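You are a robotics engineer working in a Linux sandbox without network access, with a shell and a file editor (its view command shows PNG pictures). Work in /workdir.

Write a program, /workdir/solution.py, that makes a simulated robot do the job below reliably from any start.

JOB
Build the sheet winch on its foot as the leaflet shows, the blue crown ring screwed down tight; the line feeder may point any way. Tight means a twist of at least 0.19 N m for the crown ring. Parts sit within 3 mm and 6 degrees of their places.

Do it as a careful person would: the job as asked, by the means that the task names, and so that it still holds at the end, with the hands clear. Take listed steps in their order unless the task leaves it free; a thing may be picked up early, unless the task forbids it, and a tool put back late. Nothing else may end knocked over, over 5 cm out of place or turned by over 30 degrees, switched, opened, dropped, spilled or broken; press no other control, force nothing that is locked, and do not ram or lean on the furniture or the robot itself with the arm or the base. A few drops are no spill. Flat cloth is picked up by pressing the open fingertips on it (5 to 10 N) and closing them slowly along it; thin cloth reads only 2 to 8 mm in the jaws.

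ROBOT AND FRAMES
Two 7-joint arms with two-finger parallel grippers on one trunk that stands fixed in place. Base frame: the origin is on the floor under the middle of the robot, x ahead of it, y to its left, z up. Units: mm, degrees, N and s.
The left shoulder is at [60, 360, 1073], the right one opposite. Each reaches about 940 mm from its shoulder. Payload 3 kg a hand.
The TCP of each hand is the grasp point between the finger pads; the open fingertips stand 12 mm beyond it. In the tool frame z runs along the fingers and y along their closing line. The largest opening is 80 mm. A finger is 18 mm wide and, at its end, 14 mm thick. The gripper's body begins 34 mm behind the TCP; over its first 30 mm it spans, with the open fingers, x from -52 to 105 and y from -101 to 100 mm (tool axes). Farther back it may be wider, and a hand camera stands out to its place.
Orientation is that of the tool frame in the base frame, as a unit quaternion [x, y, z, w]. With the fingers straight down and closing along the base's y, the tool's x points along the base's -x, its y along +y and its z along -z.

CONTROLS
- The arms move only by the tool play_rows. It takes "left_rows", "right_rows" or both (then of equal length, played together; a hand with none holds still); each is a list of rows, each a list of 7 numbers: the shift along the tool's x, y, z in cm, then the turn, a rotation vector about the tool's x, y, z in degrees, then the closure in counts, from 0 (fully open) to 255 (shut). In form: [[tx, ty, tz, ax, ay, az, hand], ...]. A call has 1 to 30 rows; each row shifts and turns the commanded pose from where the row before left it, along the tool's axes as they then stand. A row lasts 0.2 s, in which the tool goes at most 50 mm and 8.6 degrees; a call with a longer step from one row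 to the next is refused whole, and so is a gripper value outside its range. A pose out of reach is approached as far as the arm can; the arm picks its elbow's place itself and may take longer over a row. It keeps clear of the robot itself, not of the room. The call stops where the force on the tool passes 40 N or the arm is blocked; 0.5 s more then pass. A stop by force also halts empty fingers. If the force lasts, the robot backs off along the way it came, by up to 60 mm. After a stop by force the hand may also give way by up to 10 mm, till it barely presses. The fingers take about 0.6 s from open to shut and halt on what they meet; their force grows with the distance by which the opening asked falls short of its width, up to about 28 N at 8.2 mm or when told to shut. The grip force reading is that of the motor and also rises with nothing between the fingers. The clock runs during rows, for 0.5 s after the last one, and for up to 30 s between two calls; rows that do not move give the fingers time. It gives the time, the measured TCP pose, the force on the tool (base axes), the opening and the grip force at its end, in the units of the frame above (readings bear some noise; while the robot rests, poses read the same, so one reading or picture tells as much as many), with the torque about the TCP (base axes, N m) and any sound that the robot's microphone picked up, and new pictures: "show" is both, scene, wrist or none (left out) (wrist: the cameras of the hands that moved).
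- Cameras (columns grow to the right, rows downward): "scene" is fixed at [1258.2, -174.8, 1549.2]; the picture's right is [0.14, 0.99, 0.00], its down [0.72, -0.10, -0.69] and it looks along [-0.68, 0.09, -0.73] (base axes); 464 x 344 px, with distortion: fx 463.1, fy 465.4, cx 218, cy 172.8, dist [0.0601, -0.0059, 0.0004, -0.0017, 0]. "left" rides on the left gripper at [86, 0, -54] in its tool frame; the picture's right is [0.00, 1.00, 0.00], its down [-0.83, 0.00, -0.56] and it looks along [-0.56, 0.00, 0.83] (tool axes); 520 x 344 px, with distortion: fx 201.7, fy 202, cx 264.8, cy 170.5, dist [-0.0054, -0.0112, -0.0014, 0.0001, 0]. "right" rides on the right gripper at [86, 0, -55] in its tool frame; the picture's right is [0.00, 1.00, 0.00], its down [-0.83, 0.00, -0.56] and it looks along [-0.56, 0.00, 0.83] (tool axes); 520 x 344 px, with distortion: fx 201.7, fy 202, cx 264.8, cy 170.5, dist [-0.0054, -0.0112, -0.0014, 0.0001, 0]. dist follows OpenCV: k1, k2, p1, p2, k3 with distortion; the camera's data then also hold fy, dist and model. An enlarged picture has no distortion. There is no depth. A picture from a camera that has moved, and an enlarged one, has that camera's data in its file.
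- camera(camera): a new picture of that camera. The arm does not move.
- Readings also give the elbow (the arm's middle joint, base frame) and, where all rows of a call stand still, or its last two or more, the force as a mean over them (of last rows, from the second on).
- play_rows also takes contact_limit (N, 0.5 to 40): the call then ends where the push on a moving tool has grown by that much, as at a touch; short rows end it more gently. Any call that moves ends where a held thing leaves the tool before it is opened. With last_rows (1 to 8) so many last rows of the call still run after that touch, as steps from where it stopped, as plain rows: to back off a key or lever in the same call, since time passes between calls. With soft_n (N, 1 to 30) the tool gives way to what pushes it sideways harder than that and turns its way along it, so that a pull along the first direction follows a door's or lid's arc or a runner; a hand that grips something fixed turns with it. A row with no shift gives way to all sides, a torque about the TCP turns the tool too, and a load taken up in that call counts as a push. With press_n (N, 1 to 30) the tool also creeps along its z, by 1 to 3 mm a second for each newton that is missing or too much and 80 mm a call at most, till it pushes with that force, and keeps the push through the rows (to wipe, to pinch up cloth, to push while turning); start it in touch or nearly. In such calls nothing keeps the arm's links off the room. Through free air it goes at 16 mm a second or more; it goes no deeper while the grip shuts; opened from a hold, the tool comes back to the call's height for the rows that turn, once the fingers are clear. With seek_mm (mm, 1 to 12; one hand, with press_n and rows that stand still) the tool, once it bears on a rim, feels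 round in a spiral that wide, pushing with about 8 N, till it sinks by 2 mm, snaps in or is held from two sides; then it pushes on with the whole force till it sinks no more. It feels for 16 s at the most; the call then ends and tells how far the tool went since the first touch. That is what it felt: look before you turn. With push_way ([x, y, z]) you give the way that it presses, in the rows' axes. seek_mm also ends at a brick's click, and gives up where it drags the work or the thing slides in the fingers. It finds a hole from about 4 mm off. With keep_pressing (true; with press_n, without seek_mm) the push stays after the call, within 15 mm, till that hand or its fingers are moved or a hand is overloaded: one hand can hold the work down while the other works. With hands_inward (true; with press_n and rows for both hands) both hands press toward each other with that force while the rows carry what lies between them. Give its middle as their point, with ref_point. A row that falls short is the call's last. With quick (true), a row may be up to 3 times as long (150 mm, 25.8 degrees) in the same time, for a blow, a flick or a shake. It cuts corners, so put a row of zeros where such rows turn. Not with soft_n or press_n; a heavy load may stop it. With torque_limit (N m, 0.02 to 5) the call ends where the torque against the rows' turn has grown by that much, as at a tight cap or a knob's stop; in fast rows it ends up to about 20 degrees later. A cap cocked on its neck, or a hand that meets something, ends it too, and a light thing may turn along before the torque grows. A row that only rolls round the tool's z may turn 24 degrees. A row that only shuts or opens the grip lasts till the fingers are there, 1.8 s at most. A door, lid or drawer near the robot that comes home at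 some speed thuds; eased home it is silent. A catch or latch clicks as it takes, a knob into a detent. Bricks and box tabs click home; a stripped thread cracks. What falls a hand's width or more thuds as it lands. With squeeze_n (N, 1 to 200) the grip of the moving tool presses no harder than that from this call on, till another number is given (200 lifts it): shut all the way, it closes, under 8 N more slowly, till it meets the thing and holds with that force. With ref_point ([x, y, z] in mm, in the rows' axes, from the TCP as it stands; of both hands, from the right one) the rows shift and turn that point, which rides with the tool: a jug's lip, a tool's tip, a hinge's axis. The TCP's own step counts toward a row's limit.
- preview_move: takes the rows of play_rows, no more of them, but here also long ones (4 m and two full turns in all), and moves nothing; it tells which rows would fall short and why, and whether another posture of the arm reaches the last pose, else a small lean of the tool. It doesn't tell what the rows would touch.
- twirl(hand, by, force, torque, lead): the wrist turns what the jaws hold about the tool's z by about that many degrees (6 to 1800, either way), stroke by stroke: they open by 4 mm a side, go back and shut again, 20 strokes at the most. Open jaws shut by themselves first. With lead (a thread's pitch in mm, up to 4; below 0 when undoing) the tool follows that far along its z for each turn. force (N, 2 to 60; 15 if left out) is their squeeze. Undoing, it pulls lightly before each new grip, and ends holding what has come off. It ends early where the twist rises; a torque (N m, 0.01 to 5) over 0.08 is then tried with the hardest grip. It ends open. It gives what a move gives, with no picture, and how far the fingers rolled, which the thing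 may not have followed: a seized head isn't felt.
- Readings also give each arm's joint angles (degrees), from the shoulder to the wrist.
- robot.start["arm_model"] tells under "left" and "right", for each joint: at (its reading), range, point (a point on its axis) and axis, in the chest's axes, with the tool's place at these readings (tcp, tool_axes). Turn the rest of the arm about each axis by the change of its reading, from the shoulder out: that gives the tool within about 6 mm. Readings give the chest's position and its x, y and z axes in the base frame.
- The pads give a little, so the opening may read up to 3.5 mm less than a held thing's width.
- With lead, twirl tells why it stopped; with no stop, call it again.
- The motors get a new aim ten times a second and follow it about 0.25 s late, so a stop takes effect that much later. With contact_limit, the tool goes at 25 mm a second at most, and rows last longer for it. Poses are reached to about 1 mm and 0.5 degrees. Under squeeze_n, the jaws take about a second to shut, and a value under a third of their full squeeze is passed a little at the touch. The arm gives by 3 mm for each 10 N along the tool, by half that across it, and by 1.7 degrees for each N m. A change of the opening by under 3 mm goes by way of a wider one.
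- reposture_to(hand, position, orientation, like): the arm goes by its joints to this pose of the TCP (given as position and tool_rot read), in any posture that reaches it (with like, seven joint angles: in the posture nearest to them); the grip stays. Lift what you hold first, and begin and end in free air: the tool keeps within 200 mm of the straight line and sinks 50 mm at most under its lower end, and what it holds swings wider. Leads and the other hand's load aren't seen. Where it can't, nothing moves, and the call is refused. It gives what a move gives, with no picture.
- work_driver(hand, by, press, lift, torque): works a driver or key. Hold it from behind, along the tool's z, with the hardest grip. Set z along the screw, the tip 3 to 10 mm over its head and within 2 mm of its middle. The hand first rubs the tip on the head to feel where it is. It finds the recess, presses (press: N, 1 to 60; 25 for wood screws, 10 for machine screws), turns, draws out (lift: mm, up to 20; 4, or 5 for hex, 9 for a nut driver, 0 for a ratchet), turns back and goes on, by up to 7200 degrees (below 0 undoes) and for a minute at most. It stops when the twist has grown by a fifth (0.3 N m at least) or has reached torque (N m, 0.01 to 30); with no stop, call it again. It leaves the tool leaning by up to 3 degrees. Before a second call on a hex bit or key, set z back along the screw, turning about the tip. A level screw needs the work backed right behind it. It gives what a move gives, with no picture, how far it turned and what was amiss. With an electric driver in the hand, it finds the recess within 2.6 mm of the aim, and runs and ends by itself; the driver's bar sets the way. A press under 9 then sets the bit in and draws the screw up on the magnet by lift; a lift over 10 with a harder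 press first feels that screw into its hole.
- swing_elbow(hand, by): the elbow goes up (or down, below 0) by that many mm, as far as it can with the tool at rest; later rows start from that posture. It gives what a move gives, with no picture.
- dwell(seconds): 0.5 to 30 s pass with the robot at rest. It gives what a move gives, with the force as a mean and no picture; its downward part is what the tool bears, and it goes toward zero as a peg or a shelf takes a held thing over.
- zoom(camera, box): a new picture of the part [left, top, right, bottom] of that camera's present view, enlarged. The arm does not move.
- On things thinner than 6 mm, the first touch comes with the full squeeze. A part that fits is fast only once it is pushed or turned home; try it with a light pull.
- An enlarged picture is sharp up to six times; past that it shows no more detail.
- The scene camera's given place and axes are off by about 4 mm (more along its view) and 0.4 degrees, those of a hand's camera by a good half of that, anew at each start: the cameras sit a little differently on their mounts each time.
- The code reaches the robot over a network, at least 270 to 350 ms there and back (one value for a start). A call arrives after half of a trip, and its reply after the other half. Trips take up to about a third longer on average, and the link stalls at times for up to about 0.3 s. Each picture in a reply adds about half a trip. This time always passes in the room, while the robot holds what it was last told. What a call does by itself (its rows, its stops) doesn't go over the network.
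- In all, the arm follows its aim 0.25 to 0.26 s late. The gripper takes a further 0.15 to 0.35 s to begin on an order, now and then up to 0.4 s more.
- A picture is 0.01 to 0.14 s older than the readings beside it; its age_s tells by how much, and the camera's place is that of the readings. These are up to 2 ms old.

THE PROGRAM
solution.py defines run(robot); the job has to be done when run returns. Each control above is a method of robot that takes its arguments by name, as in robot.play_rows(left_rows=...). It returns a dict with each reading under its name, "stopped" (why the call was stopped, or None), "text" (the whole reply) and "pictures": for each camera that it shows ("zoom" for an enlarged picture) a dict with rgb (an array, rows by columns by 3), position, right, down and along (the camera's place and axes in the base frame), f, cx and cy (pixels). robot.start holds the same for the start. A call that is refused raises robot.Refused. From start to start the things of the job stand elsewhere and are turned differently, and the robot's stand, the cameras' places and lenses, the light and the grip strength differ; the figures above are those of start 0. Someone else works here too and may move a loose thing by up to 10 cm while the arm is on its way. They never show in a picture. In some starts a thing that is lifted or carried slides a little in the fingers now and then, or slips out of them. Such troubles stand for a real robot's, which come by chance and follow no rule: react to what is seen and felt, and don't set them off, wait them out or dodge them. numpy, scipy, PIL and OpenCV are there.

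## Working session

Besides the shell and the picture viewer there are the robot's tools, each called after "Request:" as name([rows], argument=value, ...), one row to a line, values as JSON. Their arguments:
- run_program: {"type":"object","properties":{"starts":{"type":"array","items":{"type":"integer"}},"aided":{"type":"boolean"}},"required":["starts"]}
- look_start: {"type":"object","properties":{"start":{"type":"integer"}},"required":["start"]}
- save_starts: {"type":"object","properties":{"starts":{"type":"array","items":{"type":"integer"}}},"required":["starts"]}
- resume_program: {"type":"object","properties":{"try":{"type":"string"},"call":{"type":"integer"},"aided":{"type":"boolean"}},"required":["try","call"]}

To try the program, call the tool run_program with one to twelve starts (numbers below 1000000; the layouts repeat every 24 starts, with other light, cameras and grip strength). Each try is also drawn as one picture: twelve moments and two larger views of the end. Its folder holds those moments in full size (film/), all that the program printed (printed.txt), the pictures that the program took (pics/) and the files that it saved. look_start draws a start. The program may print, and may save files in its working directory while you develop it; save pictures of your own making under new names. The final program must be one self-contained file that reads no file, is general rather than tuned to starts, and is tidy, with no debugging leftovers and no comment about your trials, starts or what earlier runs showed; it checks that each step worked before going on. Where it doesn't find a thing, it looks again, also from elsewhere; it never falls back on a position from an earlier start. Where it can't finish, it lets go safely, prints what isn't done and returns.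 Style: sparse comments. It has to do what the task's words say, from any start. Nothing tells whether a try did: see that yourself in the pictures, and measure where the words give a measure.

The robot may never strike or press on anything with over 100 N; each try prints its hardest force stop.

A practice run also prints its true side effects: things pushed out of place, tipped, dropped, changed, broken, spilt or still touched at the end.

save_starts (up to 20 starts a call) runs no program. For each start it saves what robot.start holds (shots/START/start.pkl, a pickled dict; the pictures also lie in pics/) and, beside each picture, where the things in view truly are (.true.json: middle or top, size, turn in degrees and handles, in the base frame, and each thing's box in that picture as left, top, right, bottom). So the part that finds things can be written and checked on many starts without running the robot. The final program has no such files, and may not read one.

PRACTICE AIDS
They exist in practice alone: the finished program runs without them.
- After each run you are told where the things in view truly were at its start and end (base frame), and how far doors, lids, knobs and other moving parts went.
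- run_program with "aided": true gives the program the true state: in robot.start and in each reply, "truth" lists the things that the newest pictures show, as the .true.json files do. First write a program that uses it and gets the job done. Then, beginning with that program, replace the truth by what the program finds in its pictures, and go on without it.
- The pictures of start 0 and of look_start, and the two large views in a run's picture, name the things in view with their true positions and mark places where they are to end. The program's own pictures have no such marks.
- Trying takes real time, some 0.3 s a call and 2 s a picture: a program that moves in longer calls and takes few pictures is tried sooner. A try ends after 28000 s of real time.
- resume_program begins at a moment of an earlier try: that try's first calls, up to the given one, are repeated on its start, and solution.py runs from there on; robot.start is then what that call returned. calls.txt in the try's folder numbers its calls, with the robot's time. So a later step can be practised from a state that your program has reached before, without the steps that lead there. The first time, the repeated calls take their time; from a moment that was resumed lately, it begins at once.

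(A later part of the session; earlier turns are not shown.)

Request:
run_program(starts=[24,25,26,27,28,29,30,31,32,33,34,35], aided=true)

```text
start 24: the program ran to its end; ended at 2746 s after 1122 calls; force stops 0; side effects: none; picture: runs/024_start24/film.png
truly, at the start (base frame, mm): gear pin middle [819.0, -148.0, 738.0], turned 82.0 degrees; winch gear middle [428.0, -4.0, 732.0], turned -59.0 degrees; roller cage middle [288.0, 198.0, 736.0], turned 133.0 degrees; gear pin middle [401.0, 102.0, 738.0], turned 89.0 degrees; winch gear middle [322.0, 94.0, 732.0], turned -146.0 degrees; roller cage middle [320.0, -34.0, 736.0], turned -68.0 degrees; thrust ring middle [471.0, 174.0, 729.0], turned -103.0 degrees; bearing spacer middle [406.0, -77.0, 730.0], turned -17.0 degrees; winch drum middle [819.0, 156.0, 765.0], turned -10.0 degrees; tailing jaw middle [816.0, -36.0, 739.0], turned 164.0 degrees; line feeder middle [614.0, -164.0, 730.0], turned -171.0 degrees; drive shaft middle [620.0, -110.0, 799.0], turned 0.0 degrees; crown ring middle [771.0, -125.0, 734.0], turned -4.0 degrees; leaflet middle [528.0, 355.0, 858.0], turned 3.0 degrees; winch parts block middle [610.0, -110.0, 748.0], turned 0.0 degrees
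truly, at the end (base frame, mm): gear pin middle [647.0, 50.0, 750.0], turned -96.0 degrees; winch gear middle [573.0, 49.0, 754.0], turned 173.0 degrees; thrust ring middle [609.0, 50.0, 770.0], turned -98.0 degrees; bearing spacer middle [610.0, 50.0, 801.0], turned -17.0 degrees; winch drum middle [611.0, 50.0, 789.0], turned 14.0 degrees; tailing jaw middle [610.0, 50.0, 842.0], turned 164.0 degrees; line feeder middle [597.0, 53.0, 849.0], turned 169.0 degrees; drive shaft middle [613.0, -30.0, 807.0], turned 0.0 degrees; crown ring middle [771.0, -125.0, 734.0], turned -4.0 degrees; winch parts block middle [610.0, -110.0, 748.0], turned 0.0 degrees; pump housing middle [985.0, 2.0, 753.0], turned 0.0 degrees
built 11 tight False t 2745.7 ['11:injected drop', '11:the drive shaft is not in sight', '11:the drive shaft is not in sight', '11:the drive shaft is not in sight', '11:the drive shaft is not in sight', '11:the drive shaft is not in sight']

start 25: the program ran to its end; ended at 2197 s after 1018 calls; force stops 0; side effects: none; picture: runs/024_start25/film.png
truly, at the start (base frame, mm): gear pin middle [477.0, 104.0, 738.0], turned 142.0 degrees; winch gear middle [382.0, -172.0, 732.0], turned -87.0 degrees; roller cage middle [544.0, 197.0, 736.0], turned -57.0 degrees; gear pin middle [775.0, 7.0, 738.0], turned 57.0 degrees; winch gear middle [326.0, 87.0, 732.0], turned -115.0 degrees; roller cage middle [417.0, -22.0, 736.0], turned 158.0 degrees; thrust ring middle [339.0, -30.0, 729.0], turned -115.0 degrees; bearing spacer middle [415.0, 80.0, 730.0], turned -138.0 degrees; winch drum middle [813.0, 149.0, 765.0], turned -97.0 degrees; tailing jaw middle [838.0, -3.0, 739.0], turned 5.0 degrees; line feeder middle [469.0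, -54.0, 730.0], turned -146.0 degrees; drive shaft middle [578.0, -123.0, 799.0], turned -4.0 degrees; crown ring middle [750.0, -91.0, 734.0], turned 94.0 degrees; leaflet middle [629.0, 354.0, 858.0], turned -4.0 degrees; winch parts block middle [568.0, -122.0, 748.0], turned -4.0 degrees
truly, at the end (base frame, mm): gear pin middle [647.0, 50.0, 750.0], turned 97.0 degrees; winch gear middle [382.0, -172.0, 732.0], turned -87.0 degrees; roller cage middle [544.0, 197.0, 736.0], turned -57.0 degrees; gear pin middle [573.0, 50.0, 750.0], turned 0.0 degrees; winch gear middle [574.0, 50.0, 754.0], turned 155.0 degrees; roller cage middle [417.0, -22.0, 736.0], turned 158.0 degrees; thrust ring middle [339.0, -30.0, 729.0], turned -115.0 degrees; bearing spacer middle [415.0, 80.0, 730.0], turned -138.0 degrees; winch drum middle [813.0, 149.0, 765.0], turned -97.0 degrees; tailing jaw middle [838.0, -3.0, 739.0], turned 5.0 degrees; line feeder middle [443.0, 180.0, 730.0], turned -150.0 degrees; drive shaft middle [578.0, -123.0, 799.0], turned -4.0 degrees; crown ring middle [750.0, -91.0, 734.0], turned 94.0 degrees; winch parts block middle [568.0, -122.0, 748.0], turned -4.0 degrees
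built 3 tight False t 2196.4 ['3:the gear is not in sight', '3:the gear is not in sight', '3:the gear is not in sight', '3:the gear is not in sight', '3:the gear is not in sight', '3:the gear is not in sight']

start 26: the program ran to its end; ended at 474 s after 289 calls; force stops 1, the hardest at 40 N; side effects: wn shaft is still touched; picture: runs/024_start26/film.png
truly, at the start (base frame, mm): gear pin middle [729.0, -43.0, 738.0], turned -132.0 degrees; winch gear middle [448.0, 65.0, 732.0], turned 173.0 degrees; roller cage middle [365.0, -24.0, 736.0], turned -167.0 degrees; gear pin middle [595.0, -69.0, 738.0], turned 73.0 degrees; winch gear middle [404.0, 235.0, 732.0], turned 92.0 degrees; roller cage middle [444.0, -23.0, 736.0], turned -59.0 degrees; thrust ring middle [488.0, 183.0, 729.0], turned -139.0 degrees; bearing spacer middle [322.0, 229.0, 730.0], turned 58.0 degrees; winch drum middle [797.0, 138.0, 765.0], turned -55.0 degrees; tailing jaw middle [828.0, -31.0, 739.0], turned -29.0 degrees; line feeder middle [339.0, -107.0, 730.0], turned -79.0 degrees; drive shaft middle [620.0, -110.0, 799.0], turned 0.0 degrees; crown ring middle [847.0, -132.0, 734.0], turned 79.0 degrees; winch parts block middle [610.0, -110.0, 748.0], turned 0.0 degrees; leaflet middle [658.0, 374.0, 858.0], turned -1.0 degrees
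truly, at the end (base frame, mm): gear pin middle [628.0, 17.0, 752.0], turned -34.0 degrees; winch gear middle [448.0, 65.0, 732.0], turned 173.0 degrees; roller cage middle [365.0, -24.0, 736.0], turned -167.0 degrees; gear pin middle [595.0, -69.0, 738.0], turned 73.0 degrees; winch gear middle [404.0, 235.0, 732.0], turned 92.0 degrees; roller cage middle [444.0, -23.0, 736.0], turned -59.0 degrees; thrust ring middle [488.0, 183.0, 729.0], turned -139.0 degrees; bearing spacer middle [322.0, 229.0, 730.0], turned 58.0 degrees; winch drum middle [797.0, 138.0, 765.0], turned -55.0 degrees; tailing jaw middle [828.0, -31.0, 739.0], turned -29.0 degrees; line feeder middle [339.0, -107.0, 730.0], turned -79.0 degrees; drive shaft middle [620.0, -110.0, 799.0], turned 0.0 degrees; crown ring middle [847.0, -132.0, 734.0], turned 79.0 degrees; winch parts block middle [610.0, -110.0, 748.0], turned 0.0 degrees; leaflet middle [658.0, 374.0, 858.0], turned -1.0 degrees; pump housing middle [985.0, 2.0, 753.0], turned 0.0 degrees
built 0 tight False t 474.2 ['0:injected drop', '0:rs met something on their way to the gear pin', '0:rs met something on their way to the gear pin', '0:); the commanded pose is now the measured one']

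start 27: the program ran to its end; ended at 876 s after 458 calls; force stops 0; side effects: none; picture: runs/024_start27/film.png
truly, at the start (base frame, mm): gear pin middle [649.0, 140.0, 738.0], turned -52.0 degrees; winch gear middle [340.0, -150.0, 732.0], turned -172.0 degrees; roller cage middle [536.0, 201.0, 736.0], turned 167.0 degrees; gear pin middle [781.0, -131.0, 738.0], turned -35.0 degrees; winch gear middle [424.0, 170.0, 732.0], turned 172.0 degrees; roller cage middle [398.0, -72.0, 736.0], turned 2.0 degrees; thrust ring middle [370.0, 22.0, 729.0], turned -16.0 degrees; bearing spacer middle [463.0, -24.0, 730.0], turned 64.0 degrees; winch drum middle [805.0, 143.0, 765.0], turned -114.0 degrees; tailing jaw middle [804.0, -10.0, 739.0], turned -10.0 degrees; line feeder middle [440.0, 96.0, 730.0], turned -85.0 degrees; drive shaft middle [633.0, -128.0, 799.0], turned 9.0 degrees; crown ring middle [860.0, -131.0, 734.0], turned 110.0 degrees; leaflet middle [619.0, 351.0, 858.0], turned 3.0 degrees; winch parts block middle [623.0, -129.0, 748.0], turned 9.0 degrees
truly, at the end (base frame, mm): gear pin middle [647.0, 51.0, 750.0], turned -96.0 degrees; roller cage middle [610.0, 50.0, 817.0], turned 168.0 degrees; gear pin middle [573.0, 50.0, 751.0], turned 159.0 degrees; winch gear middle [647.0, 51.0, 754.0], turned 173.0 degrees; bearing spacer middle [610.0, 50.0, 801.0], turned 59.0 degrees; winch drum middle [611.0, 50.0, 789.0], turned -120.0 degrees; tailing jaw middle [610.0, 51.0, 842.0], turned -10.0 degrees; line feeder middle [612.0, 38.0, 849.0], turned -85.0 degrees; drive shaft middle [611.0, 50.0, 817.0], turned 6.0 degrees; crown ring middle [610.0, 50.0, 875.0], turned 94.0 degrees; winch parts block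 middle [623.0, -129.0, 748.0], turned 9.0 degrees; leaflet middle [619.0, 351.0, 858.0], turned 3.0 degrees; pump housing middle [985.0, 2.0, 753.0], turned 0.0 degrees
built 13 tight True t 875.4 ['4:the thrust ring is not where it was']

start 28: the program ran to its end; ended at 908 s after 538 calls; force stops 0; side effects: none; picture: runs/024_start28/film.png
truly, at the start (base frame, mm): gear pin middle [408.0, 48.0, 738.0], turned 178.0 degrees; winch gear middle [329.0, 90.0, 732.0], turned -40.0 degrees; roller cage middle [427.0, -29.0, 736.0], turned -172.0 degrees; gear pin middle [481.0, -12.0, 738.0], turned 117.0 degrees; winch gear middle [436.0, -125.0, 732.0], turned -100.0 degrees; roller cage middle [457.0, 174.0, 736.0], turned 97.0 degrees; thrust ring middle [543.0, 208.0, 729.0], turned 177.0 degrees; bearing spacer middle [467.0, 51.0, 730.0], turned 119.0 degrees; winch drum middle [813.0, 133.0, 765.0], turned -19.0 degrees; tailing jaw middle [791.0, -123.0, 739.0], turned 4.0 degrees; line feeder middle [643.0, 215.0, 730.0], turned -89.0 degrees; drive shaft middle [614.0, -109.0, 799.0], turned 0.0 degrees; crown ring middle [828.0, -22.0, 734.0], turned 11.0 degrees; leaflet middle [676.0, 367.0, 858.0], turned -2.0 degrees; winch parts block middle [604.0, -109.0, 748.0], turned 0.0 degrees
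truly, at the end (base frame, mm): gear pin middle [647.0, 50.0, 750.0], turned -93.0 degrees; roller cage middle [611.0, 50.0, 817.0], turned -172.0 degrees; gear pin middle [573.0, 50.0, 750.0], turned 177.0 degrees; winch gear middle [647.0, 50.0, 754.0], turned -6.0 degrees; roller cage middle [611.0, 50.0, 785.0], turned 98.0 degrees; thrust ring middle [611.0, 50.0, 770.0], turned 171.0 degrees; bearing spacer middle [610.0, 49.0, 801.0], turned 120.0 degrees; winch drum middle [612.0, 50.0, 789.0], turned -13.0 degrees; tailing jaw middle [868.0, -149.0, 738.0], turned 84.0 degrees; line feeder middle [643.0, 215.0, 730.0], turned -89.0 degrees; drive shaft middle [614.0, -109.0, 799.0], turned 0.0 degrees; crown ring middle [828.0, -22.0, 734.0], turned 11.0 degrees; pump housing middle [985.0, 2.0, 753.0], turned 0.0 degrees; housing nut middle [1090.0, -110.0, 739.0], turned 0.0 degrees; winch parts block middle [604.0, -109.0, 748.0], turned 0.0 degrees; housing nut middle [1160.0, -110.0, 739.0], turned 0.0 degrees
built 9 tight False t 907.8 ['9:injected drop', '9:the fingers missed the tailing jaw', '9:the fingers missed the tailing jaw', '9:the fingers missed the tailing jaw', '9:the fingers missed the tailing jaw', '9:the fingers missed the tailing jaw']

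start 29: the program ran to its end; ended at 1906 s after 1023 calls; force stops 0; side effects: wn block is still touched; picture: runs/024_start29/film.png
truly, at the start (base frame, mm): gear pin middle [554.0, 244.0, 738.0], turned 143.0 degrees; winch gear middle [852.0, 222.0, 732.0], turned 97.0 degrees; roller cage middle [747.0, 208.0, 736.0], turned 126.0 degrees; gear pin middle [792.0, 139.0, 738.0], turned 135.0 degrees; winch gear middle [560.0, 164.0, 732.0], turned -118.0 degrees; roller cage middle [604.0, 290.0, 736.0], turned 12.0 degrees; thrust ring middle [662.0, 148.0, 729.0], turned -102.0 degrees; bearing spacer middle [856.0, 300.0, 730.0], turned -155.0 degrees; winch drum middle [822.0, -187.0, 765.0], turned -113.0 degrees; tailing jaw middle [668.0, -206.0, 739.0], turned -86.0 degrees; line feeder middle [620.0, -8.0, 740.0], turned 104.0 degrees; drive shaft middle [572.0, -67.0, 799.0], turned -92.0 degrees; crown ring middle [530.0, -249.0, 734.0], turned -81.0 degrees; pump housing middle [702.0, -385.0, 753.0], turned -90.0 degrees; housing nut middle [590.0, -490.0, 739.0], turned -90.0 degrees; housing nut middle [590.0, -560.0, 739.0], turned -90.0 degrees
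truly, at the end (base frame, mm): winch gear middle [751.0, -48.0, 754.0], turned 123.0 degrees; roller cage middle [751.0, -10.0, 785.0], turned 132.0 degrees; winch gear middle [751.0, 26.0, 754.0], turned -59.0 degrees; roller cage middle [751.0, -10.0, 817.0], turned 144.0 degrees; thrust ring middle [750.0, -10.0, 770.0], turned -57.0 degrees; bearing spacer middle [750.0, -10.0, 801.0], turned 175.0 degrees; winch drum middle [751.0, -9.0, 789.0], turned -113.0 degrees; tailing jaw middle [751.0, -10.0, 842.0], turned -41.0 degrees; line feeder middle [620.0, -10.0, 740.0], turned 104.0 degrees; drive shaft middle [573.0, -67.0, 799.0], turned -93.0 degrees; crown ring middle [530.0, -249.0, 734.0], turned -81.0 degrees; winch parts block middle [573.0, -57.0, 748.0], turned -93.0 degrees; pump housing middle [702.0, -385.0, 753.0], turned -90.0 degrees; leaflet middle [1062.0, 45.0, 858.0], turned -90.0 degrees
built 10 tight False t 1906.0 ['1:the left arm fell short', '1:gear pin cannot reach its place as it is held', '2:l; the commanded pose is now the measured one', '2:l; the commanded pose is now the measured one', '7:l; the commanded pose is now the measured one', '9:the tailing jaw is not where it was', '10:no grip suits the line feeder', '10:met something on their way to the line feeder', '10:met something on their way to the line feeder', '10:met something on their way to the line feeder', '10:met something on their way to the line feeder', '10:met something on their way to the line feeder']

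start 30: the program ran to its end; ended at 840 s after 423 calls; force stops 0; side effects: none; picture: runs/024_start30/film.png
truly, at the start (base frame, mm): gear pin middle [474.0, 86.0, 738.0], turned 65.0 degrees; winch gear middle [394.0, 23.0, 732.0], turned 53.0 degrees; roller cage middle [497.0, -64.0, 736.0], turned -176.0 degrees; gear pin middle [339.0, 37.0, 738.0], turned 169.0 degrees; winch gear middle [371.0, 104.0, 732.0], turned -60.0 degrees; roller cage middle [387.0, 261.0, 736.0], turned -59.0 degrees; thrust ring middle [536.0, 284.0, 729.0], turned 178.0 degrees; bearing spacer middle [478.0, 135.0, 730.0], turned -104.0 degrees; winch drum middle [812.0, 236.0, 765.0], turned -78.0 degrees; tailing jaw middle [755.0, -9.0, 739.0], turned 21.0 degrees; line feeder middle [545.0, 264.0, 732.0], turned 14.0 degrees; drive shaft middle [571.0, 17.0, 799.0], turned 0.0 degrees; crown ring middle [846.0, -30.0, 734.0], turned -84.0 degrees; leaflet middle [606.0, 439.0, 858.0], turned -4.0 degrees; winch parts block middle [561.0, 17.0, 748.0], turned 0.0 degrees
truly, at the end (base frame, mm): gear pin middle [573.0, 150.0, 750.0], turned 93.0 degrees; winch gear middle [574.0, 150.0, 754.0], turned -39.0 degrees; roller cage middle [610.0, 150.0, 785.0], turned -176.0 degrees; winch gear middle [647.0, 150.0, 754.0], turned 18.0 degrees; roller cage middle [610.0, 150.0, 817.0], turned -71.0 degrees; thrust ring middle [610.0, 150.0, 770.0], turned -107.0 degrees; bearing spacer middle [610.0, 150.0, 801.0], turned -103.0 degrees; winch drum middle [610.0, 150.0, 789.0], turned -84.0 degrees; tailing jaw middle [610.0, 150.0, 842.0], turned 15.0 degrees; line feeder middle [621.0, 143.0, 849.0], turned -37.0 degrees; drive shaft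 middle [609.0, 150.0, 817.0], turned -5.0 degrees; crown ring middle [610.0, 150.0, 875.0], turned -84.0 degrees
built 13 tight True t 839.9 []

start 31: the program ran to its end; ended at 892 s after 453 calls; force stops 0; side effects: none; picture: runs/024_start31/film.png
truly, at the start (base frame, mm): gear pin middle [426.0, 281.0, 738.0], turned 66.0 degrees; winch gear middle [315.0, 187.0, 732.0], turned -40.0 degrees; roller cage middle [313.0, 8.0, 736.0], turned -74.0 degrees; gear pin middle [588.0, -71.0, 738.0], turned -50.0 degrees; winch gear middle [482.0, 93.0, 732.0], turned -135.0 degrees; roller cage middle [481.0, 309.0, 736.0], turned -148.0 degrees; thrust ring middle [422.0, 177.0, 729.0], turned 15.0 degrees; bearing spacer middle [494.0, 196.0, 730.0], turned 156.0 degrees; winch drum middle [822.0, 197.0, 765.0], turned 84.0 degrees; tailing jaw middle [839.0, 55.0, 739.0], turned -8.0 degrees; line feeder middle [379.0, 77.0, 730.0], turned -65.0 degrees; drive shaft middle [596.0, -11.0, 799.0], turned 4.0 degrees; crown ring middle [820.0, -46.0, 734.0], turned -110.0 degrees; winch parts block middle [586.0, -12.0, 748.0], turned 4.0 degrees; leaflet middle [564.0, 456.0, 858.0], turned 0.0 degrees
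truly, at the end (base frame, mm): winch gear middle [647.0, 149.0, 754.0], turned -44.0 degrees; roller cage middle [609.0, 150.0, 785.0], turned -68.0 degrees; gear pin middle [647.0, 150.0, 750.0], turned -50.0 degrees; winch gear middle [573.0, 150.0, 754.0], turned 108.0 degrees; roller cage middle [610.0, 150.0, 817.0], turned -177.0 degrees; thrust ring middle [610.0, 150.0, 770.0], turned -24.0 degrees; bearing spacer middle [610.0, 150.0, 801.0], turned 144.0 degrees; winch drum middle [609.0, 150.0, 789.0], turned -72.0 degrees; tailing jaw middle [610.0, 149.0, 842.0], turned 3.0 degrees; line feeder middle [612.0, 137.0, 849.0], turned -84.0 degrees; drive shaft middle [610.0, 149.0, 817.0], turned 13.0 degrees; crown ring middle [610.0, 150.0, 875.0], turned -87.0 degrees
built 13 tight True t 892.3 ['12:injected drop']

start 32: the program ran to its end; ended at 1295 s after 686 calls; force stops 0; side effects: none; picture: runs/024_start32/film.png
truly, at the start (base frame, mm): gear pin middle [400.0, -63.0, 738.0], turned 127.0 degrees; winch gear middle [456.0, -106.0, 732.0], turned -113.0 degrees; roller cage middle [333.0, 207.0, 736.0], turned 22.0 degrees; gear pin middle [355.0, -106.0, 738.0], turned -73.0 degrees; winch gear middle [423.0, 106.0, 732.0], turned 177.0 degrees; roller cage middle [427.0, -18.0, 736.0], turned 177.0 degrees; thrust ring middle [601.0, 185.0, 729.0], turned 146.0 degrees; bearing spacer middle [459.0, 193.0, 730.0], turned -67.0 degrees; winch drum middle [812.0, 149.0, 765.0], turned 159.0 degrees; tailing jaw middle [856.0, -11.0, 739.0], turned 59.0 degrees; line feeder middle [794.0, -145.0, 730.0], turned -26.0 degrees; drive shaft middle [650.0, -121.0, 799.0], turned 5.0 degrees; crown ring middle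 [830.0, -124.0, 734.0], turned 149.0 degrees; leaflet middle [605.0, 365.0, 858.0], turned 2.0 degrees; winch parts block middle [640.0, -122.0, 748.0], turned 5.0 degrees
truly, at the end (base frame, mm): winch gear middle [647.0, 50.0, 754.0], turned -23.0 degrees; thrust ring middle [609.0, 50.0, 770.0], turned 146.0 degrees; bearing spacer middle [610.0, 51.0, 801.0], turned -64.0 degrees; winch drum middle [609.0, 52.0, 789.0], turned 160.0 degrees; tailing jaw middle [610.0, 51.0, 842.0], turned 62.0 degrees; line feeder middle [622.0, 46.0, 849.0], turned -21.0 degrees; drive shaft middle [701.0, -48.0, 743.0], turned -13.0 degrees; crown ring middle [830.0, -124.0, 734.0], turned 149.0 degrees; winch parts block middle [640.0, -122.0, 748.0], turned 4.0 degrees; pump housing middle [985.0, 2.0, 753.0], turned 0.0 degrees; leaflet middle [605.0, 365.0, 858.0], turned 2.0 degrees
built 11 tight False t 1294.6 ['6:the bearing spacer is not where it was', '10:the line feeder is not where it was', '11:injected drop', '11:no grip suits the drive shaft', '11:no grip suits the drive shaft', '11:no grip suits the drive shaft', '11:no grip suits the drive shaft', '11:no grip suits the drive shaft']

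start 33: the program ran to its end; ended at 916 s after 480 calls; force stops 0; side effects: none; picture: runs/024_start33/film.png
truly, at the start (base frame, mm): gear pin middle [380.0, -33.0, 738.0], turned 159.0 degrees; winch gear middle [448.0, -60.0, 732.0], turned -8.0 degrees; roller cage middle [332.0, 206.0, 736.0], turned 117.0 degrees; gear pin middle [574.0, -54.0, 738.0], turned -62.0 degrees; winch gear middle [616.0, 198.0, 732.0], turned -38.0 degrees; roller cage middle [432.0, -147.0, 736.0], turned -113.0 degrees; thrust ring middle [495.0, 203.0, 729.0], turned 12.0 degrees; bearing spacer middle [487.0, 38.0, 730.0], turned 118.0 degrees; winch drum middle [811.0, 150.0, 765.0], turned -170.0 degrees; tailing jaw middle [860.0, -123.0, 739.0], turned -4.0 degrees; line feeder middle [687.0, -50.0, 747.0], turned -13.0 degrees; drive shaft middle [620.0, -110.0, 799.0], turned 0.0 degrees; crown ring middle [765.0, -165.0, 734.0], turned 78.0 degrees; leaflet middle [550.0, 367.0, 858.0], turned -5.0 degrees; winch parts block middle [610.0, -110.0, 748.0], turned 0.0 degrees
truly, at the end (base frame, mm): gear pin middle [573.0, 50.0, 751.0], turned 117.0 degrees; winch gear middle [573.0, 49.0, 754.0], turned 115.0 degrees; gear pin middle [647.0, 50.0, 751.0], turned -112.0 degrees; winch gear middle [646.0, 50.0, 754.0], turned 40.0 degrees; roller cage middle [609.0, 50.0, 785.0], turned -119.0 degrees; thrust ring middle [610.0, 51.0, 770.0], turned 12.0 degrees; bearing spacer middle [609.0, 50.0, 801.0], turned 119.0 degrees; winch drum middle [609.0, 51.0, 789.0], turned -128.0 degrees; tailing jaw middle [610.0, 50.0, 842.0], turned -176.0 degrees; line feeder middle [602.0, 41.0, 849.0], turned -133.0 degrees; drive shaft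 middle [609.0, 50.0, 817.0], turned 0.0 degrees; crown ring middle [610.0, 50.0, 875.0], turned 77.0 degrees
built 13 tight True t 916.3 ['9:injected drop']

start 34: the program ran to its end; ended at 877 s after 451 calls; force stops 0; side effects: none; picture: runs/024_start34/film.png
truly, at the start (base frame, mm): gear pin middle [577.0, -159.0, 738.0], turned -140.0 degrees; winch gear middle [583.0, 164.0, 732.0], turned 86.0 degrees; roller cage middle [775.0, 166.0, 736.0], turned -52.0 degrees; gear pin middle [590.0, 300.0, 738.0], turned 105.0 degrees; winch gear middle [652.0, 247.0, 732.0], turned 41.0 degrees; roller cage middle [779.0, 264.0, 736.0], turned 80.0 degrees; thrust ring middle [873.0, 177.0, 729.0], turned 2.0 degrees; bearing spacer middle [886.0, 103.0, 730.0], turned -55.0 degrees; winch drum middle [822.0, -210.0, 765.0], turned 17.0 degrees; tailing jaw middle [650.0, -177.0, 739.0], turned -93.0 degrees; line feeder middle [572.0, -310.0, 730.0], turned 63.0 degrees; drive shaft middle [600.0, -14.0, 799.0], turned -95.0 degrees; crown ring middle [549.0, -246.0, 734.0], turned 103.0 degrees; pump housing middle [702.0, -385.0, 753.0], turned -90.0 degrees; housing nut middle [590.0, -490.0, 739.0], turned -90.0 degrees; housing nut middle [590.0, -560.0, 739.0], turned -90.0 degrees
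truly, at the end (base frame, mm): gear pin middle [750.0, -47.0, 750.0], turned 49.0 degrees; winch gear middle [749.0, 27.0, 754.0], turned 148.0 degrees; roller cage middle [751.0, -10.0, 785.0], turned -89.0 degrees; winch gear middle [750.0, -47.0, 754.0], turned -92.0 degrees; roller cage middle [751.0, -10.0, 817.0], turned 44.0 degrees; thrust ring middle [750.0, -10.0, 770.0], turned 37.0 degrees; bearing spacer middle [750.0, -10.0, 801.0], turned 15.0 degrees; winch drum middle [751.0, -9.0, 789.0], turned 17.0 degrees; tailing jaw middle [750.0, -10.0, 842.0], turned -158.0 degrees; line feeder middle [762.0, -15.0, 849.0], turned -25.0 degrees; drive shaft middle [751.0, -10.0, 817.0], turned -168.0 degrees; crown ring middle [750.0, -10.0, 875.0], turned 19.0 degrees
built 13 tight True t 876.9 ['10:met something on their way to the line feeder']

start 35: the program ran to its end; ended at 1640 s after 790 calls; force stops 0; side effects: none; picture: runs/024_start35/film.png
truly, at the start (base frame, mm): gear pin middle [444.0, -140.0, 738.0], turned 152.0 degrees; winch gear middle [361.0, -175.0, 732.0], turned 135.0 degrees; roller cage middle [429.0, 284.0, 736.0], turned 115.0 degrees; gear pin middle [586.0, -63.0, 738.0], turned 101.0 degrees; winch gear middle [366.0, -103.0, 732.0], turned 0.0 degrees; roller cage middle [331.0, 56.0, 736.0], turned -83.0 degrees; thrust ring middle [417.0, 163.0, 729.0], turned -158.0 degrees; bearing spacer middle [517.0, 167.0, 730.0], turned -159.0 degrees; winch drum middle [835.0, 73.0, 765.0], turned -6.0 degrees; tailing jaw middle [435.0, 13.0, 739.0], turned -115.0 degrees; line feeder middle [473.0, 141.0, 730.0], turned -53.0 degrees; drive shaft middle [625.0, -137.0, 799.0], turned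 -4.0 degrees; crown ring middle [813.0, -125.0, 734.0], turned 47.0 degrees; leaflet middle [695.0, 318.0, 858.0], turned -2.0 degrees; winch parts block middle [615.0, -136.0, 748.0], turned -4.0 degrees
truly, at the end (base frame, mm): gear pin middle [573.0, 51.0, 751.0], turned -148.0 degrees; winch gear middle [648.0, 49.0, 754.0], turned 93.0 degrees; roller cage middle [610.0, 50.0, 817.0], turned 113.0 degrees; gear pin middle [648.0, 50.0, 751.0], turned -147.0 degrees; winch gear middle [573.0, 51.0, 754.0], turned 7.0 degrees; roller cage middle [610.0, 50.0, 785.0], turned -82.0 degrees; thrust ring middle [610.0, 50.0, 770.0], turned -157.0 degrees; bearing spacer middle [610.0, 50.0, 801.0], turned -159.0 degrees; winch drum middle [611.0, 50.0, 789.0], turned 0.0 degrees; tailing jaw middle [609.0, 50.0, 842.0], turned -114.0 degrees; line feeder middle [618.0, 60.0, 849.0], turned 47.0 degrees; drive shaft middle [610.0, 50.0, 817.0], turned -6.0 degrees; crown ring middle [610.0, 50.0, 875.0], turned 137.0 degrees
built 13 tight True t 1640.1 ['0:l; the commanded pose is now the measured one', '2:l; the commanded pose is now the measured one', '10:l; the commanded pose is now the measured one', '10:the line feeder is not where it was set down', '12:injected drop']
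```

```bash
cd /workdir; cat dev/lg.sh; for s in 24 25 26 27 28 29 30 31 32 33 34 35; do tail -1 runs/024_start$s/log.txt; done; grep -h TORQUE runs/024_start27/log.txt; ls runs/024_start25 | head -20; du -sh runs
```

```text
#!/bin/bash
# lg.sh run [pattern] [width] [from_t] [to_t]: compact log
grep -E "^ *[0-9.]+ #" /workdir/runs/$1/log.txt | awk -v a=${4:-0} -v b=${5:-99999} '$1>=a && $1<=b' | grep -E "${2:-.}" | sed -E 's/ +/ /g; s/\[ /[/g; s/ #[0-9]+ / /; s/\.[0-9]//' | cut -c1-${3:-200}
2745.7 #1121 end; real 4891 s, cpu 1725 s
2196.4 #1018 end; real 3510 s, cpu 526 s
 474.2 #289  end; real 659 s, cpu 47 s
 875.4 #458  end; real 1427 s, cpu 44 s
 907.8 #538  end; real 1421 s, cpu 58 s
1906.0 #1020 end; real 2864 s, cpu 256 s
 839.9 #422  end; real 1231 s, cpu 30 s
 892.3 #452  end; real 1336 s, cpu 40 s
1294.6 #686  end; real 2124 s, cpu 363 s
 916.3 #480  end; real 1399 s, cpu 50 s
 876.9 #450  end; real 1274 s, cpu 27 s
1640.1 #790  end; real 2451 s, cpu 236 s
 869.8 #454  TORQUE [-0.12, 0.1, 0.03] [-48.1  -0.   -0.1] 46.8 None
 871.2 #455  TORQUE [-0.02, 0.02, 0.26] [-48.1   0.1  -0. ] 46.8 None
calls.txt
film
film.png
joints.txt
log.txt
ov001.jpg
ov001.pkl
ov002.jpg
ov002.pkl
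ov003.jpg
ov003.pkl
ov004.jpg
ov004.pkl
ov005.jpg
ov005.pkl
ov006.jpg
ov006.pkl
ov007.jpg
ov007.pkl
ov008.jpg
3.5G	runs
```

```bash
cd /workdir; cat dev/p2_shapes.py
```

```text
# ---------------------------------------------------------------- shapes

def beyond(*gaps):
    """Signed distance from a solid, given the gaps to its pairs of faces."""
    return np.sqrt(sum(np.maximum(gap, 0) ** 2 for gap in gaps)) + np.minimum(np.maximum.reduce(gaps), 0)


def circle(radius, z, x=0, y=0, count=25):
    angles = np.linspace(0, 2 * np.pi, count)
    return np.c_[x + radius * np.cos(angles), y + radius * np.sin(angles), np.full(count, z)]


def strokes(line, weight):
    """Rows of middle, direction and weight for the pieces of a polyline."""
    return np.c_[(line[1:] + line[:-1]) / 2, unit(np.diff(line, axis=0)), np.full(len(line) - 1, weight)]


def straight(start, end, weight):
    return strokes(np.linspace(start, end, int(np.clip(norm(end - start) / 3, 3, 24))), weight)


@dataclass
class Tube:
    inner: float
    outer: float
    low: float
    high: float
    x: float = 0
    y: float = 0

    def distance(self, points):
        radius = np.hypot(points[..., 0] - self.x, points[..., 1] - self.y)
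        across = np.maximum(radius - self.outer, self.inner - radius) if self.inner else radius - self.outer
        return beyond(across, np.maximum(self.low - points[..., 2], points[..., 2] - self.high))

    def edges(self, eye):
        near, far = (self.high, self.low) if eye[2] > self.low else (self.low, self.high)
        centre, out = np.array([self.x, self.y, 0]), []
        for radius in filter(None, (self.inner, self.outer)):
            count = int(np.clip(2.4 * radius, 25, 65))
            out += [strokes(circle(radius, near, self.x, self.y, count), 1),
                    strokes(circle(radius, far, self.x, self.y, count), FAINT)]
        way = (eye - centre)[:2]
        if norm(way) > self.outer:
            for angle in np.arctan2(way[1], way[0]) + np.arccos(self.outer / norm(way)) * np.array([-1, 1]):
                side = centre + self.outer * np.array([np.cos(angle), np.sin(angle), 0])
                out.append(straight(side + near * UP, side + far * UP, FAINT))
        return np.vstack(out)

    def gleams(self, eye):
        """Lines of light and shade along a shiny rod."""
        angles = np.arctan2(eye[1], eye[0]) + np.arcsin(np.linspace(-0.75, 0.75, 7))
        sides = self.outer * np.c_[np.cos(angles), np.sin(angles), 0 * angles]
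        return np.vstack([straight(side + (self.low + 1) * UP, side + (self.high - 1) * UP, 0.6) for side in sides])


class Box:
    def __init__(self, xs, ys, zs, pose=np.eye(4)):
        spans = np.array([xs, ys, zs], float)
        self.half = np.ptp(spans, axis=1) / 2
        self.pose = pose @ frame(spans.mean(1))
        self.seen_from = {}

    def distance(self, points):
        return beyond(*np.moveaxis(np.abs((points - self.pose[:3, 3]) @ self.pose[:3, :3]) - self.half, -1, 0))

    def edges(self, eye):
        up = np.sign((eye - self.pose[:3, 3]) @ self.pose[:3, 2] + self.half[2])
        if up not in self.seen_from:
            signs = grid([-1, 1], [-1, 1], [-1, 1])
            corners = apply(self.pose, signs * self.half)
            self.seen_from[up] = np.vstack([
                straight(corners[i], corners[j], 1 if signs[i, 2] == signs[j, 2] == up else FAINT)
                for i in range(8) for j in range(i) if np.sum(signs[i] != signs[j]) == 1])
        return self.seen_from[up]

    def balls(self, radius):
        """Rows of centre and radius for balls that fill the box."""
        spans = [np.linspace(-h, h, int(np.ceil(1.3 * h / radius)) + 1) for h in np.maximum(self.half - radius, 0)]
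        centres = apply(self.pose, grid(*spans))
        return np.c_[centres, np.full(len(centres), radius)]


@dataclass(eq=False)
class Kind:
    """A shape, with z up from its underside.

    `colours` bounds the log ratios red/green, blue/green and own/surrounding brightness at the points `face`.
    `bulk` holds solids that are in the way but show no sure edges; `holes` are cut out of it all.
    """
    name: str
    solids: list
    radius: float = 0
    height: float = 0
    face: np.ndarray = None
    colours: list = None
    bulk: list = field(default_factory=list)
    holes: list = field(default_factory=list)

    def distance(self, points):
        outside = np.minimum.reduce([solid.distance(points) for solid in self.solids + self.bulk])
        return np.maximum.reduce([outside, *(-hole.distance(points) for hole in self.holes)])

    def edges(self, eye):
        return np.vstack([solid.edges(eye) for solid in self.solids])


@dataclass(eq=False)
class Thing:
    kind: Kind
    pose: np.ndarray
    match: float = 0

    @property
    def place(self):
        return self.pose[:3, 3]

    @property
    def lying(self):
        return abs(self.pose[2, 2]) < 0.6

    @property
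    def centre(self):
        rim = self.rim()
        return (rim.max(0) + rim.min(0)) / 2

    def rim(self):
        """Points on all its edges."""
        return apply(self.pose, self.edges(self.place + 9000 * UP)[:, :3])

    def edges(self, eye, held=False):
        """Rows of middle, direction and weight, in its own frame."""
        eye = apply(inverse(self.pose), eye[None])[0]
        edges = self.kind.edges(eye)
        if self.lying and self.kind in PARTS or held and self.kind is PIN:
            edges[:, 6] = 1
        if self.lying and self.kind in RODS and not held:
            edges[np.abs(edges[:, 5]) > 0.9, 6] = 2.7
            edges = np.vstack([edges, self.kind.solids[0].gleams(eye)])
        return edges

    def face(self):
        """Points where it shows its colour."""
        if self.lying and self.kind in PARTS and self.kind is not FEEDER:
            axis = np.outer(np.linspace(0.15, 0.85, 12), self.kind.height * UP)
            return apply(self.pose, axis) + 0.6 * self.kind.radius * UP
        return apply(self.pose, self.kind.face)

    def distance(self, points, limit):
        """Signed distance of points, cut off at `limit`."""
        local = (points - self.place) @ self.pose[:3, :3]
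        near = np.maximum(np.abs(local[..., 0]), np.abs(local[..., 1])) < self.kind.radius + limit
        near &= local[..., 2] < self.kind.height + limit
        out = np.full(near.shape, limit, float)
        if near.any():
            out[near] = np.minimum(self.kind.distance(local[near]), out[near])
        return out


class Pads:
    """The edges of the finger pads that the hand's camera sees."""
    ENDS = np.array([[9, 1, 9, 9, 13, 9], [9, 9.3, -5, 9, 9.3, 8], [9, 14.1, -5, 9, 14.1, 8], [9, 1, -6, 9, 9, -6],
                     [-9, 1, -6, -9, 8, -6], [-8, 0, -6, 8, 0, -6], [-8, 8.2, -6, 8, 8.2, -6], [9, 0, -6, 9, 0, 1]])

    def __init__(self, opening):
        ends = self.ENDS.reshape(-1, 2, 3) + [0, opening / 2, 0]
        self.lines = np.vstack([strokes(np.linspace(*pair, 9) * [1, sign, 1], 1) for pair in ends for sign in (-1, 1)])

    def edges(self, eye):
        return self.lines


def finger_boxes(opening):
    """Boxes of the fingers in the tool frame, each with the radius of its corners."""
    return [(Box((-width, width), sign * (opening / 2 + np.array([0, thickness])), span), radius) for sign in (-1, 1)
            for width, thickness, span, radius in ((9, 14, (-5, 12), 3), (10, 20, (-15, -3), 5), (11, 26, (-36, -13), 7))]


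BODY_BOXES = [(Box((-19, 19), (-101, 101), (-105, -34)), 13), (Box((-26, 26), (-86, 86), (-108, -80)), 14),
              (Box((-32, 32), (-44, 44), (-108, -72)), 18), (Box((-52, -19), (-17, 17), (-82, -45)), 8),
              (Box((79, 103), (-12, 12), (-80, -52)), 6), (Box((30, 80), (-6, 6), (-100, -70)), 6),
              (Box((-46, 46), (-46, 46), (-200, -106)), 30)]
TABLE = 725.0
FAINT = 0.3
GREY, ANY, ORANGE = [(-0.13, 0.12), (-0.14, 0.13)], [(-9, 9)], [(0.05, 0.55), (-1.1, -0.25)]
PIN = Kind("gear pin", [Tube(0, 5, 1.1, 26.3)], 5, 27, circle(2, 27), [(-0.08, 0.08), (-0.07, 0.1)] + ANY)
GEAR = Kind("gear", [Tube(5.4, 18.8, 0, 14.3), Tube(5.4, 6.3, 0, 14.3)], 19, 14, circle(11, 14), ORANGE + ANY)
THRUST = Kind("thrust ring", [Tube(13.4, 25, 0, 8)], 25, 8, circle(19, 8), GREY + [(0.15, 9)])
CAGE = Kind("roller cage", [Tube(14, 19.2, 0, 22)], 20, 22, circle(16.5, 22), GREY + [(-9, 0.1)])
SPACER = Kind("bearing spacer", [Tube(13.5, 18.5, 0, 10)], 18.5, 10, circle(16, 10), [(0.5, 9)] + ANY + ANY)
DRUM = Kind("drum", [Tube(0, 62, 0, 27), Tube(20.3, 28.1, 44, 80)], 63, 80, circle(24, 80), GREY + ANY,
            [Tube(0, 50, 20, 35), Tube(0, 38, 20, 42)])
JAW = Kind("tailing jaw", [Tube(13.6, 38, 0, 18), Tube(13.6, 21.7, 18, 26.7)], 38, 27, circle(30, 18), GREY + [(-9, 0)])
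FEEDER = Kind("line feeder", [Tube(13.5, 21, 0, 8), Box((20, 46.8), (-6.2, 6.2), (3, 8)),
                              Box((41.5, 46.8), (-6.2, 6.2), (-22, 3))], 47, 8, circle(17, 8), GREY + ANY)
FEEDER_RING = Kind("feeder ring", FEEDER.solids[:1], 21, 8, FEEDER.face, FEEDER.colours)
SHAFT = Kind("drive shaft", [Tube(0, 7, 0, 126), Tube(0, 10.2, 126, 140)], 10.5, 140, circle(8.5, 140), GREY + ANY)
CROWN = Kind("crown ring", [Tube(13.5, 23.1, 0, 18)], 24, 18, circle(18, 18), [(-9, -0.2), (0.1, 9)] + ANY)
PARTS = (DRUM, JAW, CROWN, SPACER, THRUST, GEAR, FEEDER, CAGE, SHAFT, PIN)
RODS = (PIN, SHAFT)
REVERSIBLE = (CROWN, SPACER, THRUST, GEAR, CAGE, PIN)
FOOT = Kind("foot", [Box((-94.5, 94.5), (-84.4, 84.4), (0, 10.5)), Tube(0, 61.7, 11.5, 22), Tube(0, 13, 41, 147),
                     Tube(8.1, 11.9, 147, 148.2), *[Tube(0, 6.2, 21.9, 22, x) for x in (-37, 37)]],
            95, 148, circle(52, 22), ORANGE + ANY,
            [Box((-93, 93), (-83, 83), (0, 12)), Tube(0, 16, 22, 41), *[Tube(0, 9, 0, 18, x, y) for x, y in grid([-81, 81], [-70, 70])]],
            [Tube(0, 6.5, 12, 30, x) for x in (-37, 37)])
BLOCK = Kind("parts block", [Box((-110, 110), (-28, 28), (0, 19)), Tube(0, 20.8, 19, 40.5, 70.5), Tube(0, 11, 40.5, 46.5, 70.5),
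                             *[Tube(0, 5.6, 18.9, 19, x) for x in (-85, -40)]], 110, 47, circle(20, 19, -15), ORANGE + ANY,
             holes=[Tube(0, 6.5, 4, 30, x) for x in (-85, -40)])
PUMP = Kind("pump housing", [Tube(0, 61.5, 0, 5), Tube(0, 34, 5, 21), Tube(7.7, 10.5, 21, 55.5)], 85, 56, circle(42, 5), GREY + ANY,
            [Tube(70, 84, 0, 22)])
SPOT = Kind("changed spot", [Tube(0, 20, -6, 6)], 20, 6, circle(8, 0))
LEAN = frame([0, -2, 1]) @ turn("x", 60.6)
LEAFLET = Kind("leaflet", [Box((-210, 210), (0, 300), (-3, 0), LEAN)], 900, 1500, apply(LEAN, grid(np.arange(-195, 200, 15), [20, 45], [0])),
               [(-0.05, 0.15), (-0.3, 0)] + ANY,
               [Box((-210, 800), (0, 300), (-100, -2), LEAN), Box((-900, 900), (240, 500), (0, 1500))])
# Heights of the bench, the foot's plate, the parts block and the foot's flange.
LEVELS = np.array([0, 12, 19, 22])


def overturn(kind):
    return frame(kind.height * UP) @ turn("x", 180.0)


def side_pitch(kind):
    return 88.5 if kind is SHAFT else 90


def standing(yaws=(0,)):
    return frame(TABLE * UP) @ turn("z", np.array(yaws, float))


def laid(kind, pitch, yaws, lifts=(0,), spun=0):
    """Poses of a part that is spun about its axis, pitched and yawed, over the origin and `lifts` above the bench."""
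    pose = turn("y", float(pitch)) @ turn("z", float(spun))
    rim = np.vstack([Thing(kind, pose).rim(), apply(pose, np.outer([0, kind.height], UP))])
    pose = shifted(pose, -np.r_[(rim.max(0) + rim.min(0))[:2] / 2, rim[:, 2].min()])
    return np.array([frame((TABLE + lift) * UP) @ turn("z", yaw) @ pose for yaw, lift in grid(yaws, lifts)])
```

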